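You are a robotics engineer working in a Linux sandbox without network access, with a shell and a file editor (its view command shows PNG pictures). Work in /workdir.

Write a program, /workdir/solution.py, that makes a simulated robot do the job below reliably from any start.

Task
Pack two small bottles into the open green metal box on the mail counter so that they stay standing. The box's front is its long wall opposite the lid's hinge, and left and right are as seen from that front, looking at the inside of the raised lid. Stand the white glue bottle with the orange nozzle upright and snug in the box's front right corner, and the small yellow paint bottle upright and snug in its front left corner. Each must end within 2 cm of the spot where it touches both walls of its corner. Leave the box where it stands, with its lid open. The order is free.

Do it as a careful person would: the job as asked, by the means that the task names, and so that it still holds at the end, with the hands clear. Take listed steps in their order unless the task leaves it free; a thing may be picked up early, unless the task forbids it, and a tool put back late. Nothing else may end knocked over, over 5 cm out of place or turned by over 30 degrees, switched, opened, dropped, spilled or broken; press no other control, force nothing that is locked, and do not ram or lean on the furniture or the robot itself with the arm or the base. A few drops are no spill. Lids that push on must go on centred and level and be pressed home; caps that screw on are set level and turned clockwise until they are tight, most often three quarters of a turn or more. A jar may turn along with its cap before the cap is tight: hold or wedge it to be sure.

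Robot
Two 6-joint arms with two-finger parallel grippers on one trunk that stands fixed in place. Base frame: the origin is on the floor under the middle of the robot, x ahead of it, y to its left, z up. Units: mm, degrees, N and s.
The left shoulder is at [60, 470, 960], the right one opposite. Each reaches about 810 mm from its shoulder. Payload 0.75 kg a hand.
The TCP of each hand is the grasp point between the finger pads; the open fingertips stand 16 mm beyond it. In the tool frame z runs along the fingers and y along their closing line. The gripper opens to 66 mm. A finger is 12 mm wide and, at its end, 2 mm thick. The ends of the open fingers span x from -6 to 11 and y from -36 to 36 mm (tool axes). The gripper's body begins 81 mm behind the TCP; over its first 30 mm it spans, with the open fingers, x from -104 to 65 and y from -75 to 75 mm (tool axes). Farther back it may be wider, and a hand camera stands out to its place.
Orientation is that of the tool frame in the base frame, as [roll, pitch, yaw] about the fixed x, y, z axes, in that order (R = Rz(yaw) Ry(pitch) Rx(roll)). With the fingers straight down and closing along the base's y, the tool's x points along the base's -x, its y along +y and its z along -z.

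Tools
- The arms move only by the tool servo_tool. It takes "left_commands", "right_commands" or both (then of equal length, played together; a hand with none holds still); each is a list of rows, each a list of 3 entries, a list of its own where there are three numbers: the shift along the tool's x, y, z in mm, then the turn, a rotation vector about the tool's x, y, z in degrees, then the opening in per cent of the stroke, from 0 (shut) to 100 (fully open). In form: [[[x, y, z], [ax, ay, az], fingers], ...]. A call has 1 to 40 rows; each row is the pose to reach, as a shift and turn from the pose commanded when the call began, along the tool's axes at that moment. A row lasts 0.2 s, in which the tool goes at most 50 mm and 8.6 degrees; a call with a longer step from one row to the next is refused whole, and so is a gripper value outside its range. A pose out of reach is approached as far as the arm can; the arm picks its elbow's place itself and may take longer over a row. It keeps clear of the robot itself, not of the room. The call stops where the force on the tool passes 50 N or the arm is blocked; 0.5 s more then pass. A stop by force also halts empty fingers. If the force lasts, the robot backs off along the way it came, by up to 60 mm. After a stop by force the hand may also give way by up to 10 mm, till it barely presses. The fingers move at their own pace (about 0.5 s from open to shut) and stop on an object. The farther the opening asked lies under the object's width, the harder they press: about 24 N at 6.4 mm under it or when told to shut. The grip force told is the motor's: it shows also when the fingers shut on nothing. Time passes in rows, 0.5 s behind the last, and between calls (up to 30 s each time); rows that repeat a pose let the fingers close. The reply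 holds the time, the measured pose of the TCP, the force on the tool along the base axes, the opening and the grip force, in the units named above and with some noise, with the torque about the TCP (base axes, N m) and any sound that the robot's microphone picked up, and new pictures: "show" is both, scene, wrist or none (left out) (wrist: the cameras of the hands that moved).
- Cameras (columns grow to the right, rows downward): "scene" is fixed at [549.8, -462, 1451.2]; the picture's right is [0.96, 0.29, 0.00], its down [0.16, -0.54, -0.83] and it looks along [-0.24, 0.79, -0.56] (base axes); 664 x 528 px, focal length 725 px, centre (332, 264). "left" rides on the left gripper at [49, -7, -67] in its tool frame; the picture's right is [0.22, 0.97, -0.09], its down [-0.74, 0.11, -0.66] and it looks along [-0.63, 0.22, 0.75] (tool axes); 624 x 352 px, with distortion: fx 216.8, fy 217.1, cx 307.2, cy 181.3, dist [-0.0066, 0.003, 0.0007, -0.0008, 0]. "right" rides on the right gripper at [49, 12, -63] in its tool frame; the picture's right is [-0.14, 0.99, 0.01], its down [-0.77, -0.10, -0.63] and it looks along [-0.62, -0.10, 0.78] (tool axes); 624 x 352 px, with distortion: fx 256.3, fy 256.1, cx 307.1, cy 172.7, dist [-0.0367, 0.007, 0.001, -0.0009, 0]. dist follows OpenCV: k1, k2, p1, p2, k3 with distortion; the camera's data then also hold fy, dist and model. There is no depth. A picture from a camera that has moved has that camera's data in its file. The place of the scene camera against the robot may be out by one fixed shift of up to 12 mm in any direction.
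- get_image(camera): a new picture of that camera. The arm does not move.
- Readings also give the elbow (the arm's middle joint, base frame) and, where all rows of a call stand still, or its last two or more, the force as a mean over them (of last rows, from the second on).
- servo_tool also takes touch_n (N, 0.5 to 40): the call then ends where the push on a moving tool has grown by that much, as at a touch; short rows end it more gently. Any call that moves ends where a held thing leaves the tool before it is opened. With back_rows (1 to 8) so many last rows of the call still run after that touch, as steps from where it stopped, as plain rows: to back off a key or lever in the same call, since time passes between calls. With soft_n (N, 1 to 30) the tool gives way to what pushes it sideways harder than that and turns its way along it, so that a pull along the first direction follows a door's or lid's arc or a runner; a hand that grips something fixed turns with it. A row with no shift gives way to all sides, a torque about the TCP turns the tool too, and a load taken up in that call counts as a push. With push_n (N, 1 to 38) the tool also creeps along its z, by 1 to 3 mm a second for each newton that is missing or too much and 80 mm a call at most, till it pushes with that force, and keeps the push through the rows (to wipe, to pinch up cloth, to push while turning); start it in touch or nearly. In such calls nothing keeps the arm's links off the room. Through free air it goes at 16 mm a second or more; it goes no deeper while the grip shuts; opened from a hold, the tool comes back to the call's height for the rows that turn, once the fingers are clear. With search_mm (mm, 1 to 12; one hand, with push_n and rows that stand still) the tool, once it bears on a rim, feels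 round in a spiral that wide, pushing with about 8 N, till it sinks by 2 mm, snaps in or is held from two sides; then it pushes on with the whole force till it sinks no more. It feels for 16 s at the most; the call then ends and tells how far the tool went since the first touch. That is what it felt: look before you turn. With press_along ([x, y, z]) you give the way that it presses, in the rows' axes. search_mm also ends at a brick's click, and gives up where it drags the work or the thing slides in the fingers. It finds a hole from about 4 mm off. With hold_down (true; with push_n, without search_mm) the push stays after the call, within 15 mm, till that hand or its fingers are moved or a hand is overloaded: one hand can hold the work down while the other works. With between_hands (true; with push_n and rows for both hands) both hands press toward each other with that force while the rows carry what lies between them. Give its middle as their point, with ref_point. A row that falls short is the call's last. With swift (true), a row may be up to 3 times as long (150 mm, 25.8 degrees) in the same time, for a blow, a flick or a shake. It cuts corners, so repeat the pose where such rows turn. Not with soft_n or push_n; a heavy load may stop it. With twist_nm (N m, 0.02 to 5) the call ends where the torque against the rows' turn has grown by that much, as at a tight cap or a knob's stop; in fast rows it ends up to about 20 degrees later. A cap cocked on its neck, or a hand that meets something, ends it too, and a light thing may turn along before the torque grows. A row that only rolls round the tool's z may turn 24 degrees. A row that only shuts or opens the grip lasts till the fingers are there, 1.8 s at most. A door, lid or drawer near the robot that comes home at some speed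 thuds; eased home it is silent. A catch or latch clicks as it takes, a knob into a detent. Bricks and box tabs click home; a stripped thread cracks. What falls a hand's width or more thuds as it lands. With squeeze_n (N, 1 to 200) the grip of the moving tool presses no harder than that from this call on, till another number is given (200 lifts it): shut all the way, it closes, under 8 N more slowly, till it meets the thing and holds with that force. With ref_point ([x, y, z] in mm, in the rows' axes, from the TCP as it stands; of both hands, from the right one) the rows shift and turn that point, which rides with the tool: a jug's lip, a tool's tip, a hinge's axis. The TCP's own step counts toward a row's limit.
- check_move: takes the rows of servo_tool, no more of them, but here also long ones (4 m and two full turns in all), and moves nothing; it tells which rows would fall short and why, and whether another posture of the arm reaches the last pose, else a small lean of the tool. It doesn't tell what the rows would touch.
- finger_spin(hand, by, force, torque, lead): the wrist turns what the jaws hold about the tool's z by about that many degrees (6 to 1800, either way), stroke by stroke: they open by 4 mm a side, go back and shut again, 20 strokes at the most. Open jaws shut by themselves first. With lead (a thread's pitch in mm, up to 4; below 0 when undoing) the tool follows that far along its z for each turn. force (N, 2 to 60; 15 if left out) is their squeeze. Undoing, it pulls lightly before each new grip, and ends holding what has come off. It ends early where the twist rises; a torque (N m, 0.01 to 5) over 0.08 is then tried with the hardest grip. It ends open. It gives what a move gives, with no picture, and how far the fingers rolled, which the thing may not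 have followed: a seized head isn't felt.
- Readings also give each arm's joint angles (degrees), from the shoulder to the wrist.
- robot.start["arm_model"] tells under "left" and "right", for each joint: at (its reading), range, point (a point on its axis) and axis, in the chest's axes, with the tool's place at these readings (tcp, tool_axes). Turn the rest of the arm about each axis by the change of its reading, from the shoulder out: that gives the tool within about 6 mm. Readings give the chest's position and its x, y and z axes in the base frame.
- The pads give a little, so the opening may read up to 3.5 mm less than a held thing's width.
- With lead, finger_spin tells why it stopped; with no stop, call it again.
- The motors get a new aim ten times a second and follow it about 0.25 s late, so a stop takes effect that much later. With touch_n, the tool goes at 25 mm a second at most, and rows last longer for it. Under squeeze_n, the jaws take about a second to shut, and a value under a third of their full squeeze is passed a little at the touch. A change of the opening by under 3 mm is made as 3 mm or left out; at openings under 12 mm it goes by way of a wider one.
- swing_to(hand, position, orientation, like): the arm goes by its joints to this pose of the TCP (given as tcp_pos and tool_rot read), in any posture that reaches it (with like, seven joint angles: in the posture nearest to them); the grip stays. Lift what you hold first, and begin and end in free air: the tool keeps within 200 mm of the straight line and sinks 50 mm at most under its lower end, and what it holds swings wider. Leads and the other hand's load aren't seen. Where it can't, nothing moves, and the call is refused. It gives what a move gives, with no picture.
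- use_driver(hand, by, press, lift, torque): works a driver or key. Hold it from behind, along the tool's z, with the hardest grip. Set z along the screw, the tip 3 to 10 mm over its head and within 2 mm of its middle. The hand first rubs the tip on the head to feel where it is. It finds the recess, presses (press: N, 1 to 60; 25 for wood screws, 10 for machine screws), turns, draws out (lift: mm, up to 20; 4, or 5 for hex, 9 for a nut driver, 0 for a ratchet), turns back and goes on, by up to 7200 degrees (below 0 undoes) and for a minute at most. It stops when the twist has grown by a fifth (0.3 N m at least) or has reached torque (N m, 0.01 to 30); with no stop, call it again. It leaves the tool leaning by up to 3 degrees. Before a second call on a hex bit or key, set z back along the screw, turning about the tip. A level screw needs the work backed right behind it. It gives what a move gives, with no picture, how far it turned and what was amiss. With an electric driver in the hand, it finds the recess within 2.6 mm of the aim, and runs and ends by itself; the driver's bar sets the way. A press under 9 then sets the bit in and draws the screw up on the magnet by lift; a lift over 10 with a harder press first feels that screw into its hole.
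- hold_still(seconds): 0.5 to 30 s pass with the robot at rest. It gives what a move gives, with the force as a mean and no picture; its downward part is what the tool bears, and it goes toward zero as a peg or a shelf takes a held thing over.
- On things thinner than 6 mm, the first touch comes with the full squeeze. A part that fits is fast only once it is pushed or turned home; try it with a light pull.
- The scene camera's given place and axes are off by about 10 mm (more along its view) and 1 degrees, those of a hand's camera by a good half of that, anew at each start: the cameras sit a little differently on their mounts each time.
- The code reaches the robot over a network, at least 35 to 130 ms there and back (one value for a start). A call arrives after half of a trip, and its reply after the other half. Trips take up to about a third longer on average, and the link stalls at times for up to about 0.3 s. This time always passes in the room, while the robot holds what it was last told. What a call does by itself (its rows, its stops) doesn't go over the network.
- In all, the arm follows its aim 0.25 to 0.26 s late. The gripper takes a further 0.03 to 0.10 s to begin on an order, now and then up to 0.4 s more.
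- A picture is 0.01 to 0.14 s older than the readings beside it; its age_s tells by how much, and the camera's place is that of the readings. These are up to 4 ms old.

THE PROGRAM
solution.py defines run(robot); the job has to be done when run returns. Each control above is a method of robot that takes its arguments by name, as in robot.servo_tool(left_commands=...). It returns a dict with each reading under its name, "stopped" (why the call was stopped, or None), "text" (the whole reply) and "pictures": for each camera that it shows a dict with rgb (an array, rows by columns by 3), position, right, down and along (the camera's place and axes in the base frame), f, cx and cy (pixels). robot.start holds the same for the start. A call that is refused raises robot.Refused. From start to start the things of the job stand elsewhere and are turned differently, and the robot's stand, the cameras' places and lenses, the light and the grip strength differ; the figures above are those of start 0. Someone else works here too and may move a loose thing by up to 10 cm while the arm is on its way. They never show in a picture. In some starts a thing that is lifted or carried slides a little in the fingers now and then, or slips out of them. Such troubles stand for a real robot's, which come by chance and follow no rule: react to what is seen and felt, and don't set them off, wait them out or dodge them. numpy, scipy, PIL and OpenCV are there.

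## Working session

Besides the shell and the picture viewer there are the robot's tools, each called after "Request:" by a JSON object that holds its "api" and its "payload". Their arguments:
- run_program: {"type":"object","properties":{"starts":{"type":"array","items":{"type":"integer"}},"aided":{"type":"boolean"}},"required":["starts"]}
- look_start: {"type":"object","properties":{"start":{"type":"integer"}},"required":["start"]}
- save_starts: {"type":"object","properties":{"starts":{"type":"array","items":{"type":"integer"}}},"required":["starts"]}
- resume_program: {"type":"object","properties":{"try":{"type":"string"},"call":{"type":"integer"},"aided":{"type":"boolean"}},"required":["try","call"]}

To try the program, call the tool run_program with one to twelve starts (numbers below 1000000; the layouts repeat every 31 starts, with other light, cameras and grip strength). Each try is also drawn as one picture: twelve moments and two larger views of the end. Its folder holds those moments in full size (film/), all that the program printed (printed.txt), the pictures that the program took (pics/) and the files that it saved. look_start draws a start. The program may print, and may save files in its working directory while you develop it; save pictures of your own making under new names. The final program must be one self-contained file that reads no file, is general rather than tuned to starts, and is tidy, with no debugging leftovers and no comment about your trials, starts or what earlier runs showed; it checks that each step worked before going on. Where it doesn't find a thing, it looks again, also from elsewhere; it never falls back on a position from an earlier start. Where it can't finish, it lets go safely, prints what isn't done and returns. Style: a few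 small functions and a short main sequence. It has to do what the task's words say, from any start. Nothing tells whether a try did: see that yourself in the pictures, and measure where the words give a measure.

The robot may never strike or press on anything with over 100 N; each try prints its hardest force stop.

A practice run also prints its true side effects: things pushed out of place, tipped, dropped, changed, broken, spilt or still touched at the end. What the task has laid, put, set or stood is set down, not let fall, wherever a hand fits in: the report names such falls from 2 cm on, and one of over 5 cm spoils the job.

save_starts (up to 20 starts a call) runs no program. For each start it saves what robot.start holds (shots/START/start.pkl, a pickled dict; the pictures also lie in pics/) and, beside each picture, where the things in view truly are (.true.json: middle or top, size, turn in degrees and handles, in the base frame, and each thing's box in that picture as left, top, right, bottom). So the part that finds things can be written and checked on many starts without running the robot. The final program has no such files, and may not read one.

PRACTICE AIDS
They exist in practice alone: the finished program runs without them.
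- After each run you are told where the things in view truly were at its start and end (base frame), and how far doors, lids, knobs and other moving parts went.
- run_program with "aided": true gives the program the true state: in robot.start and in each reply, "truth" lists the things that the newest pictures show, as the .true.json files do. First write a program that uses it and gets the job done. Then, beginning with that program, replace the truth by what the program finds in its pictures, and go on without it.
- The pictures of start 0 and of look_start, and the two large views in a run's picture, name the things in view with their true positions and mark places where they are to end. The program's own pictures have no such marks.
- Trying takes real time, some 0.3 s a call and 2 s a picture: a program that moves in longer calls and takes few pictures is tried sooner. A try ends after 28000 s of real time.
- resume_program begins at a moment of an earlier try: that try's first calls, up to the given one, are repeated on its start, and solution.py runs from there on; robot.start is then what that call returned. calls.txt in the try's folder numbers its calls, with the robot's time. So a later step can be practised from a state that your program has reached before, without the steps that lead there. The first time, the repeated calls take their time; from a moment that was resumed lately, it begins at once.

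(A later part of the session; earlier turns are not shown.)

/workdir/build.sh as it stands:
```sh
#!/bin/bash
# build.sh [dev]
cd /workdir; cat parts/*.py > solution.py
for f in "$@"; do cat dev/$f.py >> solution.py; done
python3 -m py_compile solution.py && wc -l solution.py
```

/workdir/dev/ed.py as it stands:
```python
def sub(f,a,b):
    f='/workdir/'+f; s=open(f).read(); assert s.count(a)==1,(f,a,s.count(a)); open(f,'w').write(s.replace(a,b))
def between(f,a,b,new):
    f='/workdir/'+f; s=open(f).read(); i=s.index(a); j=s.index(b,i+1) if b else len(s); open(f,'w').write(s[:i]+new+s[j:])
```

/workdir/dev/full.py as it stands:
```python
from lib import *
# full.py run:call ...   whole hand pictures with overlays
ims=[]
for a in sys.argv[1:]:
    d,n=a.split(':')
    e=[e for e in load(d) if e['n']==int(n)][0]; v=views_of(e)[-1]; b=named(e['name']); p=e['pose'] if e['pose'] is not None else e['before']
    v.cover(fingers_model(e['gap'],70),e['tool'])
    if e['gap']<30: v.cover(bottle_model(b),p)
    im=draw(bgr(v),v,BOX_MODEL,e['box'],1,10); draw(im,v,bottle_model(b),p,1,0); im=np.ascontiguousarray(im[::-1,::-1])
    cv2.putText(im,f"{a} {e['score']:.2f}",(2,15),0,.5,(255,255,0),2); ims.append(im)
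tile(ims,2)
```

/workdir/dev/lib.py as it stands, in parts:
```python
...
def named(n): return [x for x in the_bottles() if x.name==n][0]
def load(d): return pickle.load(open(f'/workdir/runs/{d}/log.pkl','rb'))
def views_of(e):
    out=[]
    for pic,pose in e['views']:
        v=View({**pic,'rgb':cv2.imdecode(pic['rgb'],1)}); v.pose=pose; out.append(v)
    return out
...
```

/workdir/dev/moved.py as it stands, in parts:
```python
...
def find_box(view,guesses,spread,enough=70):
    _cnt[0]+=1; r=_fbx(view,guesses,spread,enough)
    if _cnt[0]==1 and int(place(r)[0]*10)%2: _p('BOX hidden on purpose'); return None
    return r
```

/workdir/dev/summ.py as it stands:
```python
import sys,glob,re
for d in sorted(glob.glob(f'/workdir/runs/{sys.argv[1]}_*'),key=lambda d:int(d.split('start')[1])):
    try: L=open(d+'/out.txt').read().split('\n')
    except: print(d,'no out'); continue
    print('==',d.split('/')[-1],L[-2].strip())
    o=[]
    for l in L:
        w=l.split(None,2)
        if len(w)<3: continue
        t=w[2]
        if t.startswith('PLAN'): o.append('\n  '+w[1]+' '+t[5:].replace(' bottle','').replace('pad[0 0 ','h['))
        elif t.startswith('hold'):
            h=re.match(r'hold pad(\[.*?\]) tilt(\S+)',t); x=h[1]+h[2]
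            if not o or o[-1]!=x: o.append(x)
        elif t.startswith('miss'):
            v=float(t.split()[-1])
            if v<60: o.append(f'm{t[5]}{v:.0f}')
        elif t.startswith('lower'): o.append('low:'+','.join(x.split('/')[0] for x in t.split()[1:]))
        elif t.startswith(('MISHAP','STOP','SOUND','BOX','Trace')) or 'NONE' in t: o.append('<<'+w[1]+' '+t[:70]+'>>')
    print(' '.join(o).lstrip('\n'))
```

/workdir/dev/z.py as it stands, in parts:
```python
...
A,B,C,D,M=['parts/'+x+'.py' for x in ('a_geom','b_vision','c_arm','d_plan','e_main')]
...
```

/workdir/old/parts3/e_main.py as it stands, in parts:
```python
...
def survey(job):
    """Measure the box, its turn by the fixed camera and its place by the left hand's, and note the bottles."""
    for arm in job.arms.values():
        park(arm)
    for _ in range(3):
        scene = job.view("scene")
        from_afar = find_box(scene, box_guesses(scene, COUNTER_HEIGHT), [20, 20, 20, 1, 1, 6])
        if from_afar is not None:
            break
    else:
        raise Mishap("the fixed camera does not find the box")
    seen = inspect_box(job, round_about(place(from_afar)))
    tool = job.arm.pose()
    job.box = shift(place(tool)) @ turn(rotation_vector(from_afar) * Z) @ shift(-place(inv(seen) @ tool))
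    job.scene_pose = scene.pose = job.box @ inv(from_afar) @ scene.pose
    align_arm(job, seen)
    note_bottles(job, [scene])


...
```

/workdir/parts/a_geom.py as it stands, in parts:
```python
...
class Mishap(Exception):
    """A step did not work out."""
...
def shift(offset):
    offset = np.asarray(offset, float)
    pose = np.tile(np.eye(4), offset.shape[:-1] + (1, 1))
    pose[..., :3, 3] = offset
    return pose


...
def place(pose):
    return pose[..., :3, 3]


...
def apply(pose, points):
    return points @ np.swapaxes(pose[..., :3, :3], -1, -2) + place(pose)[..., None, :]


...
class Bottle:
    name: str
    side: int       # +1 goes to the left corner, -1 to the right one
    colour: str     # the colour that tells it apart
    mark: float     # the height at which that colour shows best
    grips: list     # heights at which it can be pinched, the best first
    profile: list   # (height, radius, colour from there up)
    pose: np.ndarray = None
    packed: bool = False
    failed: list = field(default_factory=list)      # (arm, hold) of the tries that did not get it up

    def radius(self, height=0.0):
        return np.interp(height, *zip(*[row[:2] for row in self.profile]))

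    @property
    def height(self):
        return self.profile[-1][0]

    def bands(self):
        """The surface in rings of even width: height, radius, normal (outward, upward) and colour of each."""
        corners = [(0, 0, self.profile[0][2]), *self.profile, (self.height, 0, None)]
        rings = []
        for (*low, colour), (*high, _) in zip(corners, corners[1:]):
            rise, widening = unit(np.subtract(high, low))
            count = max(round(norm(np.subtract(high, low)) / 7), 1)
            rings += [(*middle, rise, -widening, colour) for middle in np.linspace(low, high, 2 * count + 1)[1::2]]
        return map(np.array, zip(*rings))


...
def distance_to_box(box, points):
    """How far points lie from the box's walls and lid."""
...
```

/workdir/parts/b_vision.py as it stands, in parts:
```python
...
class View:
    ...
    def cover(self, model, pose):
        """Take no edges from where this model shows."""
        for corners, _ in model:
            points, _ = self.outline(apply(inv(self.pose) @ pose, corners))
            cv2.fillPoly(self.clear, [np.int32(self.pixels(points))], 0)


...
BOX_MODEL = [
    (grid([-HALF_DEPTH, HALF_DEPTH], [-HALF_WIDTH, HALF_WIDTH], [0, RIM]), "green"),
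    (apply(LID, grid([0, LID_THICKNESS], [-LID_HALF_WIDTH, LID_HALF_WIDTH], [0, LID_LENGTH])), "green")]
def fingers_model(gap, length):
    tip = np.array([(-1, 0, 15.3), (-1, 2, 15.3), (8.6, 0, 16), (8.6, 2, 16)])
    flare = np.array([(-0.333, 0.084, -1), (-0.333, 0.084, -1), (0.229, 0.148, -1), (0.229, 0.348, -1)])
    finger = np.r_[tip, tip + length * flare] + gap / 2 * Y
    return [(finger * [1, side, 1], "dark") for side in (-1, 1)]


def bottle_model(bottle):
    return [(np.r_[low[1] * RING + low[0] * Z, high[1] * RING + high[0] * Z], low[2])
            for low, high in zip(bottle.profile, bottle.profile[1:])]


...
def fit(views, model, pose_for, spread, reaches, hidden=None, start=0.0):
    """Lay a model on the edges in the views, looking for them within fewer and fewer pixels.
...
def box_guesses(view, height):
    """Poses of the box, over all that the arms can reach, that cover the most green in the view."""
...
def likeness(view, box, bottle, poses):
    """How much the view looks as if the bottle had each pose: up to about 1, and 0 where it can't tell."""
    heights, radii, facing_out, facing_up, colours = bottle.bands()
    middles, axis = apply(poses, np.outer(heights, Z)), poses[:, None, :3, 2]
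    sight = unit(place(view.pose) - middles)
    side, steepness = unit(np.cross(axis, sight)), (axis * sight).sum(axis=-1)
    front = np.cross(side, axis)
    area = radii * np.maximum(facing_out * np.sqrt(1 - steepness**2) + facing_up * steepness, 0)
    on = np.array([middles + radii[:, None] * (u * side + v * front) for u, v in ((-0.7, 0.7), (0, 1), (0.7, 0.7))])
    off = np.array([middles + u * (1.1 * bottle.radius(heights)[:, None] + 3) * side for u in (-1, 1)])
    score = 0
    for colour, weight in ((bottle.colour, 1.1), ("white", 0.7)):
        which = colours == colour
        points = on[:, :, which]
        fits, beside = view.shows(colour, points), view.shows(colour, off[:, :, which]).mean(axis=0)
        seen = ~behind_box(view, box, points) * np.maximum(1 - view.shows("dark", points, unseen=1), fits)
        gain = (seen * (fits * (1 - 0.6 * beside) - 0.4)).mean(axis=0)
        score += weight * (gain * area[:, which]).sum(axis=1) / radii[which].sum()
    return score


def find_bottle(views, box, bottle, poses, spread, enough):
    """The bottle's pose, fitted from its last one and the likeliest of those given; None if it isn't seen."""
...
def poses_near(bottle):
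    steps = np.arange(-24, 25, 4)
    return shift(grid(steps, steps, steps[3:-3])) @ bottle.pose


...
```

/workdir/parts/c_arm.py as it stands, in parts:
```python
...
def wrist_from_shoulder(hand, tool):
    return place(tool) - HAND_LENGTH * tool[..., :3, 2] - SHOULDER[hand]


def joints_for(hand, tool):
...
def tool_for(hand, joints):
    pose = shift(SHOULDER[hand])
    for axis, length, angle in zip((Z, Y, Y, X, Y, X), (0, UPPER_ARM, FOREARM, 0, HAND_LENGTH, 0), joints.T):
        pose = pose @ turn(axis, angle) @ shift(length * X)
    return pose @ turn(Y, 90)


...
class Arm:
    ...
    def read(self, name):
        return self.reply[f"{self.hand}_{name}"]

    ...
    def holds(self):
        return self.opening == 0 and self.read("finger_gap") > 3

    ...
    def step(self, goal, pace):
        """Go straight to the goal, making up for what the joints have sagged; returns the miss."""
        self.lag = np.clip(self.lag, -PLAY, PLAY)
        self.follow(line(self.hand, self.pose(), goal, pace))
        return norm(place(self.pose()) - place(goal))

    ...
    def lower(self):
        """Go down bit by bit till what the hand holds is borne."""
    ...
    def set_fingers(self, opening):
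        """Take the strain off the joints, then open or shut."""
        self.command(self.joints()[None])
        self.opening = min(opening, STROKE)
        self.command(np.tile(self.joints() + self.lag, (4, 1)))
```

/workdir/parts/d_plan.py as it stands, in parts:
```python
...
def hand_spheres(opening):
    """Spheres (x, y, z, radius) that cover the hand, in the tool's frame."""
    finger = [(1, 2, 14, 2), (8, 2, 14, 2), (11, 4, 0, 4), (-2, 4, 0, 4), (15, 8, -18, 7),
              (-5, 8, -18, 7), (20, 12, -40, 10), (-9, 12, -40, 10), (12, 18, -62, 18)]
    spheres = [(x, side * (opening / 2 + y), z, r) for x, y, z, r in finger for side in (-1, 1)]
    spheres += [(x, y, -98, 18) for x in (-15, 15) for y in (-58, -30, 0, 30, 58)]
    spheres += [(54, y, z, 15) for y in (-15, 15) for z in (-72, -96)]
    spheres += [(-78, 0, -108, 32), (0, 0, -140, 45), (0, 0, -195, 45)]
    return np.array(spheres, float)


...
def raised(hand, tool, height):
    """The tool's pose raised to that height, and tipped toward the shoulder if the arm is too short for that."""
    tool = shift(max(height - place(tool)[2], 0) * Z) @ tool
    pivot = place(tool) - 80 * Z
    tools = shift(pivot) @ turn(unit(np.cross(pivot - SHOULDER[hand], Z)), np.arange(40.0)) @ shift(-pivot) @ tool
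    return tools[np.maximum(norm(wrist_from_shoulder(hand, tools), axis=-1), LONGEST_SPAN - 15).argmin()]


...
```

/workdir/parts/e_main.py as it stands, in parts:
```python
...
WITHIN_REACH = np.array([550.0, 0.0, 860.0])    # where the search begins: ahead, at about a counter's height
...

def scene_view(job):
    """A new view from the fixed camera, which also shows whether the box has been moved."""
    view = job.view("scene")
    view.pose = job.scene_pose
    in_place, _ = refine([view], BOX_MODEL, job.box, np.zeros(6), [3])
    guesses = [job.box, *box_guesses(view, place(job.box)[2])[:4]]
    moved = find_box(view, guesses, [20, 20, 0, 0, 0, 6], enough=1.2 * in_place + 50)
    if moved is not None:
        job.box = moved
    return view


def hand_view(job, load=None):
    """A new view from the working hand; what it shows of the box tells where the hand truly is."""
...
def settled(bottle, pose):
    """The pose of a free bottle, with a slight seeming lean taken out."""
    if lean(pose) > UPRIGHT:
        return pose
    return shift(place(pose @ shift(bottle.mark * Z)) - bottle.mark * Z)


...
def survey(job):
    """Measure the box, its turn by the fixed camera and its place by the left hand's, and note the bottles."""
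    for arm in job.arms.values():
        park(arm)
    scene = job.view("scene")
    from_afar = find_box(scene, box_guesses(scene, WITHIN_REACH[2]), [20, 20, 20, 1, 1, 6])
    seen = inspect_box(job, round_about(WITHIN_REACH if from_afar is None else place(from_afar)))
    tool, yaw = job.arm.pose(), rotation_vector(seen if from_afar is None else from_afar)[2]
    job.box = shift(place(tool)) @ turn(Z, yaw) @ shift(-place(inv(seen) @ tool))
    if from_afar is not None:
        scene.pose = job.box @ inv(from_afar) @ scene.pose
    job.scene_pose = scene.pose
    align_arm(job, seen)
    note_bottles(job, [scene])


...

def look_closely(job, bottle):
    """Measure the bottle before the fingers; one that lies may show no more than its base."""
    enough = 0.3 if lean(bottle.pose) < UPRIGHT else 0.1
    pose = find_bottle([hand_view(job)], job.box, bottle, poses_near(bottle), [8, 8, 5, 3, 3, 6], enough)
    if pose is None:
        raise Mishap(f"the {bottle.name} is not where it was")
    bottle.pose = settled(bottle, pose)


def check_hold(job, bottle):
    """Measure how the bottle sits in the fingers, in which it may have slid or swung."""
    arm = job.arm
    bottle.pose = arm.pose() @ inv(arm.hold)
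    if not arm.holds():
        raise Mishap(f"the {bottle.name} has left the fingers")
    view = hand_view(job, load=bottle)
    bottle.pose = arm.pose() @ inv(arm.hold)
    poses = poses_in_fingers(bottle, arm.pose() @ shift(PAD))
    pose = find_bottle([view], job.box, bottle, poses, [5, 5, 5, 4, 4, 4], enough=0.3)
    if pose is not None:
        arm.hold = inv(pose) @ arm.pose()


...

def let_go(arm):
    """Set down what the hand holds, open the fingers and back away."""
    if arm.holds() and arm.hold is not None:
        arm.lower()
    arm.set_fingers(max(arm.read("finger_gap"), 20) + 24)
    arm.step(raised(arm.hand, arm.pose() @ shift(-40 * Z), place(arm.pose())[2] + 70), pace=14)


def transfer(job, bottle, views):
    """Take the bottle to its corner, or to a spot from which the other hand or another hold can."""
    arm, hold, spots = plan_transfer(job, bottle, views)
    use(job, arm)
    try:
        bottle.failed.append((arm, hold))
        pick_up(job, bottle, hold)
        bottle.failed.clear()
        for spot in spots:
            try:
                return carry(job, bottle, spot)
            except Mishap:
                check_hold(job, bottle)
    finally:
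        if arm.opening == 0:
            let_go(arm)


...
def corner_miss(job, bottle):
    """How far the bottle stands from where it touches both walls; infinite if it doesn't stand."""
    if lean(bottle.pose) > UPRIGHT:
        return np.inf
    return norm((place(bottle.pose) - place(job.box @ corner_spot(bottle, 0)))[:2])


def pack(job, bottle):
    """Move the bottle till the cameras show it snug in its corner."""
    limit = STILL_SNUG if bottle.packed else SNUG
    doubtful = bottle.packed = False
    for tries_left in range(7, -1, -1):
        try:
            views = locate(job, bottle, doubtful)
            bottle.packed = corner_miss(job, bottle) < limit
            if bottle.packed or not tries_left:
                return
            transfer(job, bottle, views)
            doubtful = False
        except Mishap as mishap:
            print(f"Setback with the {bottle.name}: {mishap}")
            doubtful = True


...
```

```bash
cd /workdir; python3 dev/summ.py 012
```

```text
(no output)
```

```bash
cd /workdir; python3 dev/summ.py 015 | cut -c1-330
```

```text
== 015_start129 625.1 c367 end cpu 231
<<c10 MISHAP fake move [22 -30 0]>> 
  c10 paint right h[90] tilt40 to [-51 -235 0] <<c22 MISHAP in pick_up the paint bottle has been moved>> 
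  c28 paint right h[90] tilt40 to [-51 -235 0] [-2 -2 91]41 [-2 -1 90]40 [-1 -1 90]40 low:,0.2,0.1,0.2 
  c64 paint left h[90] tilt40 to [-61 96 2] [-2 1 89]39 [-1 1 89]38 low:,4.9,0.1 mp11 <<c106 MISHAP fake move [-55 -40 0]>> 
  c106 glue left h[108] tilt45 to [-52 -88 2] <<c111 MISHAP in pick_up the glue bottle has been moved>> 
  c117 glue left h[108] tilt45 to [-52 -88 2] [-0 -0 107]45 <<c133 STOP stopped in row 7 (left hand): the held thing left the tool; the c>> <<c133 MISHAP in carry stopped in row 7 (left hand): the held thing left the >> <<c133 MISHAP in check_hold the glue bottle has left the fingers>> 
  c142 glue left h[25] tilt140 to [-69 -276 26] <<c155 see glue  NONE 0.02 1>> <<c155 MISHAP in look_closely the glue bottle is not where it was>> 
  c161 glue left h[25] tilt140 to [-69 -276 26] <<c172 see glue  NONE 0.06 1>> <<c172 MISHAP in look_closely the glue bottle is not where it was>> 
  c178 glue left h[25] tilt140 to [-69 -276 26] <<c190 see glue  NONE -0.03 1>> <<c190 MISHAP in look_closely the glue bottle is not where it was>> 
  c196 glue right h[25] tilt140 to [-20 -455 26] <<c215 see glue  NONE 0.07 1>> <<c215 MISHAP in look_closely the glue bottle is not where it was>> 
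  c223 glue right h[25] tilt135 to [-20 -455 26] <<c241 see glue  NONE 0.07 1>> <<c241 MISHAP in look_closely the glue bottle is not where it was>> mp9 
  c257 glue right h[25] tilt140 to [-20 -455 26] <<c275 see glue  NONE 0.09 1>> <<c275 MISHAP in look_closely the glue bottle is not where it was>> 
  c283 glue right h[25] tilt130 to [-20 -455 26] <<c300 see glue  NONE 0.06 1>> <<c300 MISHAP in look_closely the glue bottle is not where it was>> <<c308 MISHAP in plan_transfer no grip on the glue bottle is in reach>> 
  c314 glue left h[25] tilt145 to [-69 -336 26] <<c328 see glue  NONE -0.05 1>> <<c328 MISHAP in look_closely the glue bottle is not where it was>> <<c334 MISHAP in plan_transfer no grip on the glue bottle is in reach>> <<c335 BOX MOVED [-0 7 0]>> 
  c340 glue left h[25] tilt145 to [-69 -336 26] <<c353 see glue  NONE -0.02 1>> <<c353 MISHAP in look_closely the glue bottle is not where it was>> <<c359 MISHAP in plan_transfer no grip on the glue bottle is in reach>>
== 015_start130 322.4 c213 end cpu 84
<<c5 BOX hidden on purpose>> <<c9 BOX MOVED [-22 -0 0]>> <<c10 MISHAP fake move [52 -8 0]>> 
  c10 paint right h[90] tilt40 to [-51 -265 0] <<c22 MISHAP in pick_up the paint bottle has been moved>> 
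  c28 paint left h[90] tilt55 to [-61 96 2] [-2 2 92]53 [-1 1 91]52 [1 -1 90]52 [2 -3 86]56 low:,1.2,0.1,0.1 <<c69 BOX MOVED [-15 -1 0]>> mp1 <<c72 MISHAP fake move [17 -34 0]>> 
  c72 glue left h[108] tilt50 to [-52 -88 2] <<c78 MISHAP in pick_up the glue bottle has been moved>> 
  c84 glue left h[108] tilt45 to [-52 -88 2] [-1 0 109]45 [-2 1 110]45 <<c110 MISHAP in carry the left hand does not get where it should>> [-2 1 106]48 <<c112 MISHAP in carry the left hand does not get where it should>> [-1 0 107]41 [-1 1 107]42 [-1 0 107]42 <<c125 MISHAP in carry the left hand does not get where it should>> [-2
  c173 glue left h[108] tilt40 to [-52 -88 2] [1 -1 108]41 [0 -1 108]41 low:,0.4,-0.0,0.4 <<c206 BOX MOVED [-0 -3 0]>> mg6 mp4 mg6
== 015_start131 302.1 c195 end cpu 84
<<c10 MISHAP fake move [-34 -0 0]>> 
  c10 paint right h[90] tilt40 to [-51 -205 0] <<c22 MISHAP in pick_up the paint bottle has been moved>> 
  c28 paint right h[90] tilt40 to [-51 -205 0] <<c45 STOP stopped in row 4 (right hand): the held thing left the tool; the >> <<c45 MISHAP in pick_up stopped in row 4 (right hand): the held thing left t>> 
  c54 paint right h[56] tilt40 to [-51 -175 0] [-1 -1 57]39 [0 -0 51]35 [0 0 51]35 [0 -0 51]35 low:,0.3,0.4,0.3 
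  c91 paint left h[90] tilt45 to [-61 96 2] [0 -0 89]45 [0 -0 99]45 low:,3.2,1.3 mp9 <<c134 MISHAP fake move [-79 -6 0]>> 
  c134 glue right h[108] tilt55 to [-52 -88 2] <<c143 MISHAP in pick_up the glue bottle has been moved>> 
  c149 glue right h[108] tilt60 to [-52 -88 2] [0 -0 107]61 [1 0 107]61 [0 -0 107]61 low:,0.2,0.1,0.3 mg8 mp9 mg7
== 015_start132 296.9 c189 end cpu 94
<<c5 BOX hidden on purpose>> <<c9 BOX MOVED [24 8 0]>> <<c10 MISHAP fake move [28 1 0]>> 
  c10 paint right h[90] tilt45 to [-51 -235 0] <<c23 see paint NONE 0.05 1>> <<c23 MISHAP in look_closely the paint bottle is not where it was>> 
  c29 paint right h[90] tilt40 to [-51 -235 0] <<c34 MISHAP in pick_up the glue bottle has been moved>> 
  c40 paint right h[56] tilt40 to [-51 -235 0] <<c45 MISHAP in pick_up the paint bottle has been moved>> 
  c51 paint left h[90] tilt55 to [-61 96 2] [1 -1 88]55 low:,4.8,6.0,0.1 mp15 
  c96 paint left h[90] tilt35 to [-61 96 2] [2 -0 90]32 [1 -0 90]32 [2 -0 90]32 [2 -1 90]31 low:,2.4,0.0 mp10 <<c133 MISHAP fake move [-83 -20 0]>> 
  c133 glue left h[108] tilt40 to [-52 -88 2] <<c138 MISHAP in pick_up the glue bottle has been moved>> 
  c144 glue left h[108] tilt50 to [-52 -88 2] [-1 1 108]50 low:,6.3,1.6 mg2 mp10 mg2
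== 015_start133 250.3 c170 end cpu 71
<<c5 BOX hidden on purpose>> <<c9 BOX MOVED [11 7 0]>> <<c10 MISHAP fake move [-20 41 0]>> 
  c10 paint right h[90] tilt40 to [-51 -54 2] <<c22 MISHAP in pick_up the paint bottle has been moved>> 
  c28 paint right h[90] tilt40 to [-51 -54 2] [2 1 91]40 [2 1 91]39 low:,0.8,0.1,-0.1 
  c70 paint left h[90] tilt45 to [-61 96 2] [1 -1 91]43 [1 -1 92]44 [0 -0 92]44 low:,5.8,0.2 mp11 <<c110 MISHAP fake move [-44 7 0]>> 
  c110 glue right h[108] tilt40 to [-52 -88 2] <<c119 MISHAP in pick_up the glue bottle has been moved>> 
  c125 glue right h[108] tilt45 to [-52 -88 2] [2 1 110]46 [1 1 110]46 low:,3.4,1.6 mg8 mp9 mg8
```

```bash
cd /workdir && sed -n '/ c117 /,/ c178 /p' runs/015_start129/out.txt | grep -v "see paint" | cut -c1-140 | head -40; cd dev; python3 - <<'E'
from lib import *
L=load('015_start129'); print([(e['n'],len(e['views'])) for e in L if 133<e['n']<245 and e['name'][0]=='g'])
p=None
for e in L:
    t=e['truth']; x=(t['glue bottle']['centre'],t['cash box inside']['top'])
    if x!=p: print(e['n'],x); p=x
E
```

```text
 171.6 c117    see glue  [43 -217 2] L0 3.38 2 err[3 -3 2]tilt0
 171.6 c117 miss glue bottle 159.4
 171.6 c117 PLAN glue bottle left pad[0 0 108] tilt45 to [-52 -88 2]
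 182.3 c122    see glue  [41 -218 2] L0 2.78 2 err[2 -5 3]tilt0
 182.3 c123    see glue  [38 -217 4] L0 1.09 1 err[-2 -3 5]tilt0
 187.9 c125    see glue  [36 -217 6] L0 1.21 1 err[-3 -3 7]tilt0
 190.9 c128    see glue  [37 -217 7] L0 1.18 1 err[-3 -4 7]tilt0
 193.7 c130   fingers 0 gap 23.2 at [38 -217 114] q [-40 -34 38 2 43 -5]
 195.0 c132    see glue  [39 -217 21] L0 1.17 1 err[-1 -3 6]tilt0
 195.0 c132   hold pad[-0 -0 107] tilt45 gap 23.2 off [-1.0 -1.0 1.6 1.5 -2.2 -0.1]
 198.2 c133 STOP stopped in row 7 (left hand): the held thing left the tool; the commanded pose is now the measured one
 198.2 c133 MISHAP in carry stopped in row 7 (left hand): the held thing left the tool; the commanded pose is now the measured one
 198.2 c133 MISHAP in check_hold the glue bottle has left the fingers
 200.9 c135   fingers 44 gap 44.2 at [35 -212 196] q [-40 -40 35 2 47 -5]
 203.5 c138    see glue  [62 -216 27] L90 1.60 2 err[3 -0 2]tilt89
 208.3 c142    see glue  [62 -213 26] L89 3.20 2 err[4 -1 2]tilt89
 208.3 c142 miss glue bottle inf
 208.3 c142 PLAN glue bottle left pad[0 0 25] tilt140 to [-69 -276 26]
 227.5 c148    see glue  [60 -215 30] L90 2.19 2 err[2 -3 4]tilt89
 227.5 c149    see glue  [56 -215 30] L90 0.61 1 err[-2 -4 4]tilt89
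 232.5 c151    see glue  [57 -216 30] L89 0.33 1 err[-1 -5 5]tilt89
 236.7 c155    see glue  NONE 0.02 1
 236.7 c155 MISHAP in look_closely the glue bottle is not where it was
 236.7 c157    see glue  [59 -217 30] L90 1.27 2 err[1 -3 4]tilt89
 244.9 c161    see glue  [61 -214 26] L88 3.44 2 err[3 -1 3]tilt89
 244.9 c161 miss glue bottle inf
 244.9 c161 PLAN glue bottle left pad[0 0 25] tilt140 to [-69 -276 26]
 262.7 c167    see glue  [59 -216 30] L90 2.22 2 err[1 -4 5]tilt89
 262.7 c168    see glue  [56 -216 30] L90 0.57 1 err[-2 -4 4]tilt89
 267.9 c170    see glue  [57 -217 30] L89 0.33 1 err[-1 -5 5]tilt89
 270.1 c172    see glue  NONE 0.06 1
 270.1 c172 MISHAP in look_closely the glue bottle is not where it was
 270.1 c174    see glue  [58 -218 30] L89 1.30 2 err[0 -6 6]tilt89
[(138, 2), (142, 2), (148, 2), (149, 1), (151, 1), (155, 1), (157, 2), (161, 2), (167, 2), (168, 1), (170, 1), (172, 1), (174, 2), (178, 2), (183, 2), (184, 1), (186, 1), (190, 1), (192, 2), (196, 2), (206, 2), (207, 1), (211, 1), (215, 1), (217, 2), (223, 2), (233, 2), (234, 1), (237, 1), (241, 1), (243, 2)]
8 ([590.0, 24.0, 921.0], [539.0, 235.0, 854.0])
132 ([591.0, 24.0, 936.0], [539.0, 235.0, 854.0])
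138 ([678.0, 32.0, 877.0], [539.0, 235.0, 854.0])
190 ([678.0, 32.0, 877.0], [539.0, 238.0, 854.0])
196 ([678.0, 32.0, 877.0], [538.0, 240.0, 854.0])
223 ([678.0, 34.0, 877.0], [538.0, 240.0, 854.0])
249 ([678.0, 36.0, 877.0], [538.0, 240.0, 854.0])
283 ([679.0, 15.0, 877.0], [538.0, 240.0, 854.0])
308 ([677.0, 58.0, 877.0], [538.0, 240.0, 854.0])
334 ([677.0, 58.0, 877.0], [538.0, 242.0, 854.0])
359 ([677.0, 58.0, 877.0], [538.0, 247.0, 854.0])
```

View /workdir/runs/015_start129/film.png

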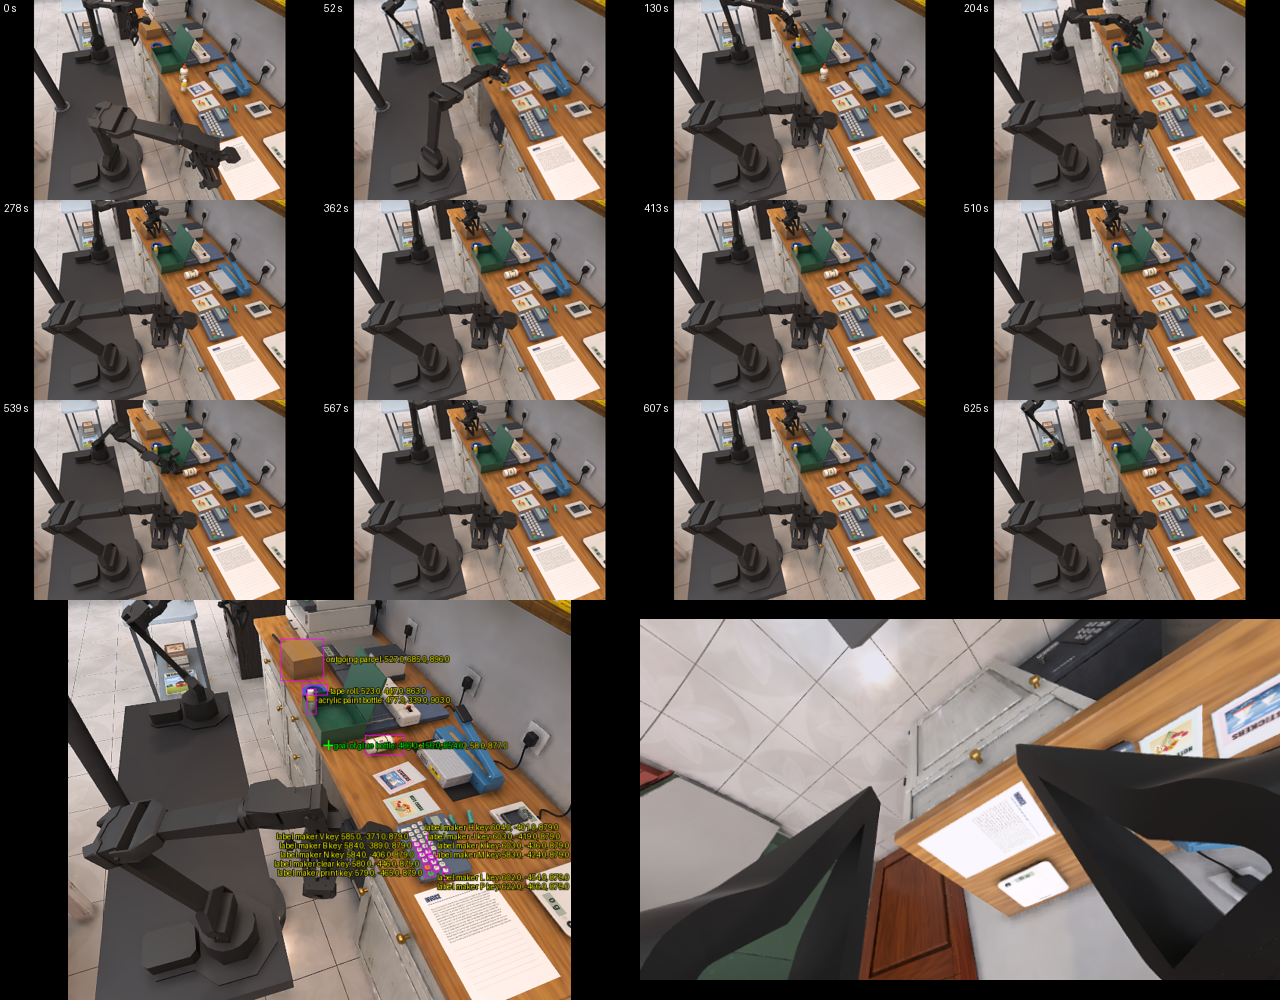

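```bash
cd /workdir/dev; python3 full.py 015_start129:151 015_start129:155 015_start129:190 015_start129:215; python3 - <<'E'
from lib import *
L=load('015_start129')
for e in L:
    if e['n'] in (149,151,155,186,190,207,211,215,328,353):
        sp=hand_spheres(66); pts=apply(e['tool'],sp[:,:3]); r=distance_to_box(e['box'],pts)-sp[:,3]; h='left' if e['n']<200 or e['n']>310 else 'right'
        print(e['n'],r.min().round(),sp[r.argmin()],joints_for(h,e['tool']),norm(wrist_from_shoulder(h,e['tool'])).round(), apply(inv(e['box']),pts[r.argmin()][None]))
E
```

```text
149 19.0 [ 12.  51. -62.  18.] [-48.9 -35.1  50.9  51.1  41.9 -90.1] 547.0 [[ -35.7 -142.5   98.5]]
151 17.0 [ 15.  58. -98.  18.] [-47.  -24.7  35.2  44.1  44.9 -80.1] 578.0 [[ -32.1 -144.6   93.7]]
155 7.0 [ 15.  58. -98.  18.] [-45.3 -16.8  25.4  42.9  45.1 -76.5] 591.0 [[  -6.8 -144.9   65.8]]
186 11.0 [ 15.  58. -98.  18.] [-46.7 -25.7  38.1  45.4  42.1 -82.7] 573.0 [[ -31.7 -142.    88.6]]
190 5.0 [ 15.  58. -98.  18.] [-44.9 -19.5  30.4  43.3  40.9 -80.3] 585.0 [[  -7.9 -142.8   65.6]]
207 93.0 [ 8. 35. 14.  2.] [ 45.9 -37.1  59.5 -56.6  16.9 106. ] 526.0 [[  24.8 -213.7   86.7]]
211 71.0 [ 8. 35. 14.  2.] [ 44.  -25.7  44.1 -44.2  15.3  93.8] 562.0 [[  63.9 -192.8   60.7]]
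215 57.0 [ 8. 35. 14.  2.] [ 43.8 -16.6  28.4 -31.8  21.2  81.1] 587.0 [[  86.  -178.9   48.1]]
328 7.0 [ 12.  51. -62.  18.] [-47.  -16.3  24.3  53.3  52.6 -70.7] 592.0 [[  21.3 -144.8   69. ]]
353 3.0 [ 15.  58. -98.  18.] [-46.6 -15.8  25.7  53.4  52.4 -73.7] 591.0 [[  -9.8 -140.3   72.5]]
```

View /workdir/dev/v.png

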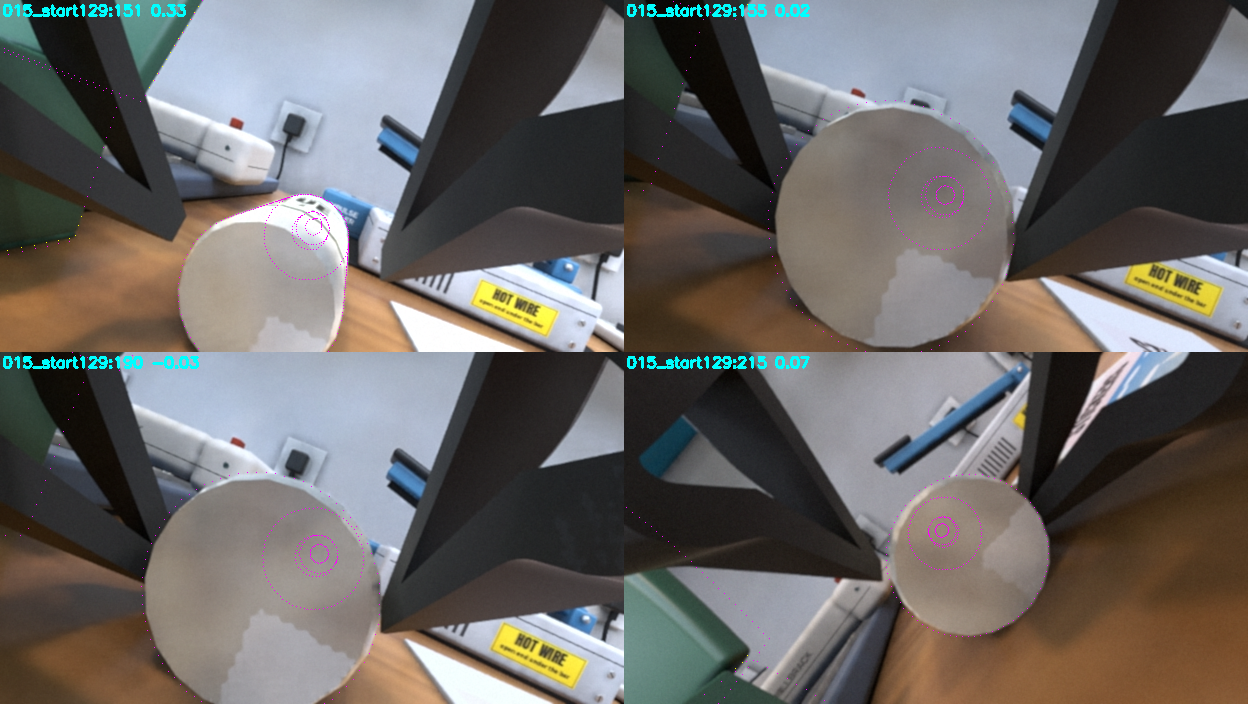

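```bash
cd /workdir && sed -n '/ c84 /,/ c173 /p' runs/015_start130/out.txt | grep -v "see paint" | cut -c1-140 | sed -n '7,50p'; grep -n "align" runs/015_start130/out.txt
```

```text
 162.7 c96    see glue  [22 -177 1] L2 1.24 1 err[14 19 1]tilt0
 165.6 c98   fingers 0 gap 23.3 at [18 -179 111] q [-39 -41 48 -5 39 13]
 167.1 c100    see glue  [23 -178 17] L2 1.15 1 err[14 19 0]tilt0
 167.1 c100   hold pad[-1 0 109] tilt45 gap 23.3 off [2.4 0.2 -0.3 -5.1 0.4 0.8]
 174.4 c105    see glue  [-40 -74 97] L1 1.17 1 err[15 20 1]tilt3
 174.4 c105   hold pad[-2 1 110] tilt45 gap 22.9 off [2.4 0.2 -0.3 -5.1 0.4 0.8]
 178.2 c109    see glue  [-37 -73 79] L0 1.16 1 err[16 19 1]tilt3
 178.2 c109   hold pad[-2 1 110] tilt45 gap 22.9 off [2.4 0.2 -0.3 -5.1 0.4 0.8]
 182.2 c110     step 12.0 [9 -2 49] F [17 -7 35]
 182.2 c110 MISHAP in carry the left hand does not get where it should
 182.2 c111    see glue  [-26 -86 69] L5 1.16 1 err[16 21 1]tilt6
 182.2 c111   hold pad[-2 1 106] tilt48 gap 23.3 off [2.4 0.2 -0.3 -5.1 0.4 0.8]
 184.4 c112     step 18 [-8 1 -25] F [-13 11 -5]
 184.4 c112 MISHAP in carry the left hand does not get where it should
 184.4 c113    see glue  [-29 -85 70] L7 1.15 1 err[16 20 1]tilt7
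 184.4 c113   hold pad[-1 0 107] tilt41 gap 23.3 off [2.4 0.2 -0.3 -5.1 0.4 0.8]
 186.6 c114     step 18 [-1 -1 -10] F [-11 9 -9]
 191.8 c120    see glue  [-39 -72 85] L1 1.17 1 err[15 19 1]tilt2
 191.8 c120   hold pad[-1 1 107] tilt42 gap 23.3 off [2.4 0.2 -0.3 -5.1 0.4 0.8]
 195.7 c124    see glue  [-38 -72 77] L0 1.19 1 err[16 19 2]tilt2
 195.7 c124   hold pad[-1 0 107] tilt42 gap 23.3 off [2.4 0.2 -0.3 -5.1 0.4 0.8]
 199.7 c125     step 12.0 [11 -2 50] F [21 -10 34]
 199.7 c125 MISHAP in carry the left hand does not get where it should
 199.7 c126    see glue  [-36 -71 68] L7 1.08 1 err[17 20 1]tilt9
 199.7 c126   hold pad[-2 1 106] tilt56 gap 23.3 off [2.4 0.2 -0.3 -5.1 0.4 0.8]
 201.4 c127     step 18 [-5 -0 -11] F [-3 4 3]
 202.7 c128     step 18 [-5 1 -15] F [-15 12 -7]
 205.5 c130     step 18 [1 -3 -17] F [-5 4 2]
 206.7 c131     step 18 [4 -1 -15] F [15 -11 0]
 207.9 c133 BOX MOVED [-3 1 0]
 207.9 c134    see glue  [2 -67 75] L6 1.12 1 err[14 20 1]tilt4
 207.9 c134   hold pad[-2 1 106] tilt59 gap 23.3 off [2.4 0.2 -0.3 -5.1 0.4 0.8]
 211.9 c138    see glue  [3 -76 79] L3 1.13 1 err[15 20 1]tilt3
 211.9 c138   hold pad[-2 1 106] tilt58 gap 23.3 off [2.4 0.2 -0.3 -5.1 0.4 0.8]
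 215.8 c139     step 12.0 [7 -1 52] F [12 -2 30]
 215.8 c139 MISHAP in carry the left hand does not get where it should
 215.8 c140    see glue  [15 -84 70] L4 1.02 1 err[17 23 1]tilt5
 215.8 c140   hold pad[-2 1 106] tilt59 gap 23.3 off [2.4 0.2 -0.3 -5.1 0.4 0.8]
 217.9 c141     step 18 [-2 0 -18] F [-4 5 2]
 219.1 c142     step 18 [-3 -1 -17] F [-12 6 -6]
 220.4 c143     step 18 [0 -2 -10] F [-7 1 -8]
 228.3 c146    see glue  [-39 -50 83] L2 0.89 1 err[20 17 3]tilt6
 228.3 c146   hold pad[-2 1 106] tilt57 gap 23.3 off [2.4 0.2 -0.3 -5.1 0.4 0.8]
 231.7 c150    see glue  [-38 -50 73] L2 0.88 1 err[20 15 4]tilt4
2:  11.1 c8 align left [2.4 0.2 -0.3 -5.1 0.4 0.8] box [574 231 867] [0.5] n160 fingers59
11:  22.3 c15 align right [-1.5 -3.9 4.5 1.3 0.3 -4.2] box [552 231 867] [5.2] n241 fingers75
```

```bash
cd /workdir/dev && cat > t_wide.py <<'E'
from lib import *
for r in sys.argv[1:]:
  seen=set(); M=[]
  for e in load(r):
    pic,pose=e['views'][-1]
    if 'dist' not in pic or e['n'] in seen: continue
    seen.add(e['n']); v=views_of(e)[-1]; tool=e['tool']; h='left' if pic['f']<238 else 'right'; b=named(e['name'])
    v.cover(fingers_model(e['gap'],70),tool)
    if len(e['views'])==1 and e['spread'][0]==5 and e['pose'] is not None: v.cover(bottle_model(b),e['pose'])
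    j=joints_for(h,tool); bf=lambda c: tool@inv(tool_for(h,j+c))@e['box']
    m0,c0=fit([v],BOX_MODEL,bf,[0.4,0.5,0.8,0.8,0.8,0.8],(10,7,5,3,3)); M.append(m0)
    m1,c1=fit([v],BOX_MODEL,bf,np.array([0.4,0.5,0.8,0.8,0.8,0.8])*3,(36,24,16,10,7,5,3,3))
    base=lambda c: place(tool_for(h,j+c)@inv(tool)@shift(place(tool)-100*Z))
    d=base(c1)-base(c0)
    if m1>m0+10 and norm(d)>4: print(r,e['n'],h,round(m0),round(m1),d)
  print(r,'merits',np.percentile(M,[0,10,50,90]))
E
python3 t_wide.py 015_start130 015_start132 009_start101 009_start106 009_start107 009_start108 & python3 t_wide.py 009_start109 009_start110 009_start111 009_start112 011_start120 011_start121 011_start119 > w2.txt; wait; cat w2.txt
```

```text
015_start130 10 left 31 128 [-0.3 -5.3  9.5]
015_start130 57 left 19 58 [-5.4  8.  14.6]
015_start130 59 left 6 61 [-17.4  14.8   1.9]
015_start130 70 left 23 76 [-12.4   5.3   4.7]
015_start130 72 left 23 77 [-12.5   5.3   4.7]
015_start130 78 left 0 28 [ -9.  -15.5  -1.7]
015_start130 80 left 0 28 [ -9.  -15.4  -1.9]
015_start130 84 left 21 110 [-3.6 -3.3 13.2]
015_start130 90 left 0 40 [ -9.5 -15.2  -2.4]
015_start130 91 left 0 40 [ -9.5 -15.3  -2.4]
015_start130 93 left 0 26 [-10.1 -16.4  -2.4]
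015_start130 96 left 0 16 [ -7.1 -16.3  -1.9]
015_start130 100 left 0 19 [ -8.3 -15.3  -3. ]
015_start130 105 left 10 75 [-17.1 -14.5  22.8]
015_start130 109 left 7 70 [-24.1 -13.7  18.3]
015_start130 111 left 3 66 [-10.6 -18.5  -0.4]
015_start130 113 left 5 66 [-14.9 -15.9   4.3]
015_start130 120 left 11 69 [-16.4  -3.9  13.3]
015_start130 124 left 5 65 [-21.7 -14.   15.2]
015_start130 126 left 2 65 [-10.3 -18.3   0.9]
015_start130 134 left 5 40 [-20.  -17.5  10. ]
015_start130 138 left 6 43 [-19.7 -17.8   9.8]
015_start130 140 left 3 31 [-15.6 -23.2   2.1]
015_start130 156 left 5 36 [-19.  -10.9  -4.1]
015_start130 160 left 4 36 [-19.  -11.1  -4.1]
015_start130 164 left 5 45 [-20.8  -5.7   0.6]
015_start130 173 left 6 43 [-17.9  -9.5  -4.5]
015_start130 merits [ 0.   0.   5.8 91.1]
015_start132 23 right 1 36 [ 21.2 -32.5  -3.3]
015_start132 25 right 1 38 [ 20.8 -32.9  -4.3]
015_start132 29 right 44 110 [-23.   -5.8  12.8]
015_start132 34 right 7 35 [ 12.  -21.4  -9. ]
015_start132 36 right 8 37 [ 12.3 -21.5  -8.9]
015_start132 40 right 45 109 [-22.3  -6.7  12.9]
015_start132 45 right 0 18 [ 10.2 -25.3 -11.9]
015_start132 47 right 0 18 [ 10.2 -25.3 -12. ]
015_start132 79 right 0 30 [-4.8  8.8 20.7]
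015_start132 83 right 0 33 [ 1.4  6.8 22. ]
015_start132 85 right 28 41 [14.2  5.2 29.4]
015_start132 96 right 28 41 [ 8.6  2.7 18.4]
015_start132 merits [ 0.  0.  0. 22.]
009_start101 merits [ 0.   0.   0.  51.5]
009_start106 158 right 1 29 [-4.7  4.4 -1.4]
009_start106 merits [  0.    0.    0.  140.2]
009_start107 25 left 0 11 [0.3 8.2 7.2]
009_start107 29 left 0 10 [-0.2  8.5  6.7]
009_start107 48 left 12 23 [12.  -9.  17.9]
009_start107 merits [-0.8  0.   0.   9.7]
009_start108 103 right 81 100 [-3.5 -1.6  3.5]
009_start108 merits [ 54.   62.  110.8 170.5]
009_start109 48 left 20 33 [-0.3 -3.2 -2.4]
009_start109 111 left 5 22 [  8.9 -11.2  10.7]
009_start109 merits [ 0.   0.   0.  16.5]
009_start110 merits [0.  0.  0.  2.9]
009_start111 122 left 39 50 [-4.2 -3.4  4.2]
009_start111 merits [ 12.   17.6  77.4 147.5]
009_start112 merits [  0.    0.    0.  155.4]
011_start120 46 right 0 30 [-30.4  17.6   7.6]
011_start120 48 right 0 30 [-30.4  17.6   7.6]
011_start120 merits [0. 0. 0. 0.]
011_start121 151 right 0 10 [ 4.  13.  13.8]
011_start121 merits [  0.   0.   0. 122.]
011_start119 123 left 4 15 [12.7 -8.5 11.1]
011_start119 125 left 25 76 [ -0.9 -13.6   2. ]
011_start119 134 left 27 85 [  4.6 -17.7  10.2]
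011_start119 merits [ 0.  0.  0. 28.]
```

```bash
cd /workdir/dev && sed -i "s/h='left' if pic\['f'\]<238 else 'right'/h=min(SHOULDER,key=lambda h:100*norm(place(tool_for(h,joints_for(h,tool))-tool))+abs(joints_for(h,tool)[3]))/" t_wide.py && sed -i 's/if m1>m0+10 and norm(d)>4/if m1>max(m0+10,35) and norm(d)>4/' t_wide.py && (python3 t_wide.py 009_start101 009_start106 009_start107 009_start108 011_start122 011_start124 011_start126 & python3 t_wide.py 009_start109 009_start110 009_start111 009_start112 011_start120 011_start121 011_start119 > w2.txt; wait; cat w2.txt)
```

```text
009_start101 62 left 27 39 [-10.4  -1.2  -8.2]
009_start101 merits [  0.    2.4  44.  133. ]
009_start106 merits [  0.    0.   48.  159.7]
009_start107 merits [  0.    0.   92.  164.6]
009_start108 103 right 81 100 [-3.5 -1.6  3.5]
009_start108 merits [ 54.   62.  110.8 170.5]
011_start122 merits [ 13.9  25.4  77.5 160.6]
011_start124 merits [  0.    0.   61.5 127.1]
011_start126 21 right 22 37 [ 3.8 -5.6  4.8]
011_start126 24 right 20 41 [ 8.  -9.6  5.3]
011_start126 31 right 22 46 [ 24.2 -13.7  23.5]
011_start126 36 right 74 97 [-1.7 -3.4  1.9]
011_start126 41 right 43 91 [-3.5 -8.   4.3]
011_start126 43 right 51 81 [ -4.2 -10.3   9.8]
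011_start126 95 left 154 166 [0.  3.4 4. ]
011_start126 97 left 156 167 [0.1 3.4 4.1]
011_start126 merits [  0.   11.4  53.5 154.6]
009_start109 merits [ 45.   64.4 120.  165.8]
009_start110 merits [  0.    0.   50.2 124.2]
009_start111 122 left 39 50 [-4.2 -3.4  4.2]
009_start111 merits [ 12.   17.6  77.4 147.5]
009_start112 merits [ 12.   18.3  67.5 157.1]
011_start120 53 left 24 48 [ 4.7 -0.1  8.3]
011_start120 65 left 5 73 [5.2 0.7 8.6]
011_start120 merits [  0.    0.   21.6 112.2]
011_start121 merits [ 32.   72.3 116.4 158.1]
011_start119 125 right 63 84 [-6.4  1.7 -2.3]
011_start119 merits [ 24.9  44.4  93.  203.2]
```

```bash
cd /workdir && cat > dev/z.py <<'E'
from ed import *
A,B,C,D,M=['parts/'+x+'.py' for x in ('a_geom','b_vision','c_arm','d_plan','e_main')]
sub(A,'''    packed: bool = False
''','''    packed: bool = False
    slipped: bool = False       # it last left the fingers without being set down
''')
sub(B,'''    area = radii * np.maximum(facing_out * np.sqrt(1 - steepness**2) + facing_up * steepness, 0)
''','''    area = radii * np.maximum(facing_out * flatness + facing_up * steepness, 0)
    for way in (15, 40):    # seen from below, the body hides the top
        area *= radii + way * flatness > bottle.radius(heights + way * steepness) - 1
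''')
sub(B,'    front = np.cross(side, axis)\n','    front, flatness = np.cross(side, axis), np.sqrt(1 - steepness**2)\n')
sub(D,'(x, y, -98, 18) for x in (-15, 15) for y in (-58, -30, 0, 30, 58)','(x, y, -98, 25) for x in (-15, 15) for y in (-58, -30, 0, 30, 58)')
between(M,'def scene_view(','    in_place, _ =','''def box_from_afar(view):
    return find_box(view, box_guesses(view, WITHIN_REACH[2]), [20, 20, 20, 1, 1, 6])


def scene_view(job):
    """A new view from the fixed camera; its first sight of the box sets it right, and later ones follow the box."""
    view = job.view("scene")
    if job.scene_pose is None:
        seen = box_from_afar(view)
        if seen is not None:
            job.scene_pose = view.pose = job.box @ inv(seen) @ view.pose
        return view
    view.pose = job.scene_pose
''')
sub(M,'from_afar = find_box(scene, box_guesses(scene, WITHIN_REACH[2]), [20, 20, 20, 1, 1, 6])','from_afar = box_from_afar(scene)')
sub(M,'''        scene.pose = job.box @ inv(from_afar) @ scene.pose
    job.scene_pose = scene.pose
''','''        job.scene_pose = scene.pose = job.box @ inv(from_afar) @ scene.pose
''')
between(M,'def look_closely(','def check_hold(','''def look_closely(job, bottle):
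    """Measure the bottle before the fingers; returns whether enough of it shows for that."""
    pose = find_bottle([hand_view(job)], job.box, bottle, poses_near(bottle), [8, 8, 5, 3, 3, 6], enough=0.3)
    if pose is not None:
        bottle.pose = settled(bottle, pose)
    return pose is not None


''')
sub(M,'''        look_closely(job, bottle)
''','''        if not look_closely(job, bottle) and back:
            raise Mishap(f"the {bottle.name} is not where it was")
''')
between(M,'def let_go(','def transfer(','''def let_go(arm, bottle):
    """Set the bottle down if it was lifted, open the fingers and back away."""
    if arm.hold is not None:
        if arm.holds():
            arm.lower()
        bottle.slipped = not arm.holds()
    arm.set_fingers(max(arm.read("finger_gap"), 20) + 24)
    arm.step(raised(arm.hand, arm.pose() @ shift(-40 * Z), place(arm.pose())[2] + 70), pace=14)


''')
sub(M,'            let_go(arm)','            let_go(arm, bottle)')
sub(M,'corner_miss(job, bottle) < limit','corner_miss(job, bottle) < limit and not bottle.slipped')
sub(M,'"""Move the bottle till the cameras show it snug in its corner."""','"""Move the bottle till it has been set down, and the cameras show it snug, in its corner."""')
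E
cd dev && python3 z.py && cd .. && ./build.sh spy; sed -n 133,137p runs/015_start129/calls.txt; sed -n 174,178p runs/010_start116/calls.txt;  sed -n 175,179p runs/010_start113/calls.txt
```

```text
1121 solution.py
133 198.2 s servo_tool
134 198.9 s servo_tool
135 200.9 s servo_tool
136 203.5 s servo_tool
137 203.6 s get_image
174 266.4 s servo_tool
175 267.2 s servo_tool
176 268.9 s servo_tool
177 271.8 s servo_tool
178 271.9 s get_image
175 255.6 s servo_tool
176 256.4 s servo_tool
177 258.0 s servo_tool
178 260.5 s servo_tool
179 260.6 s get_image
```

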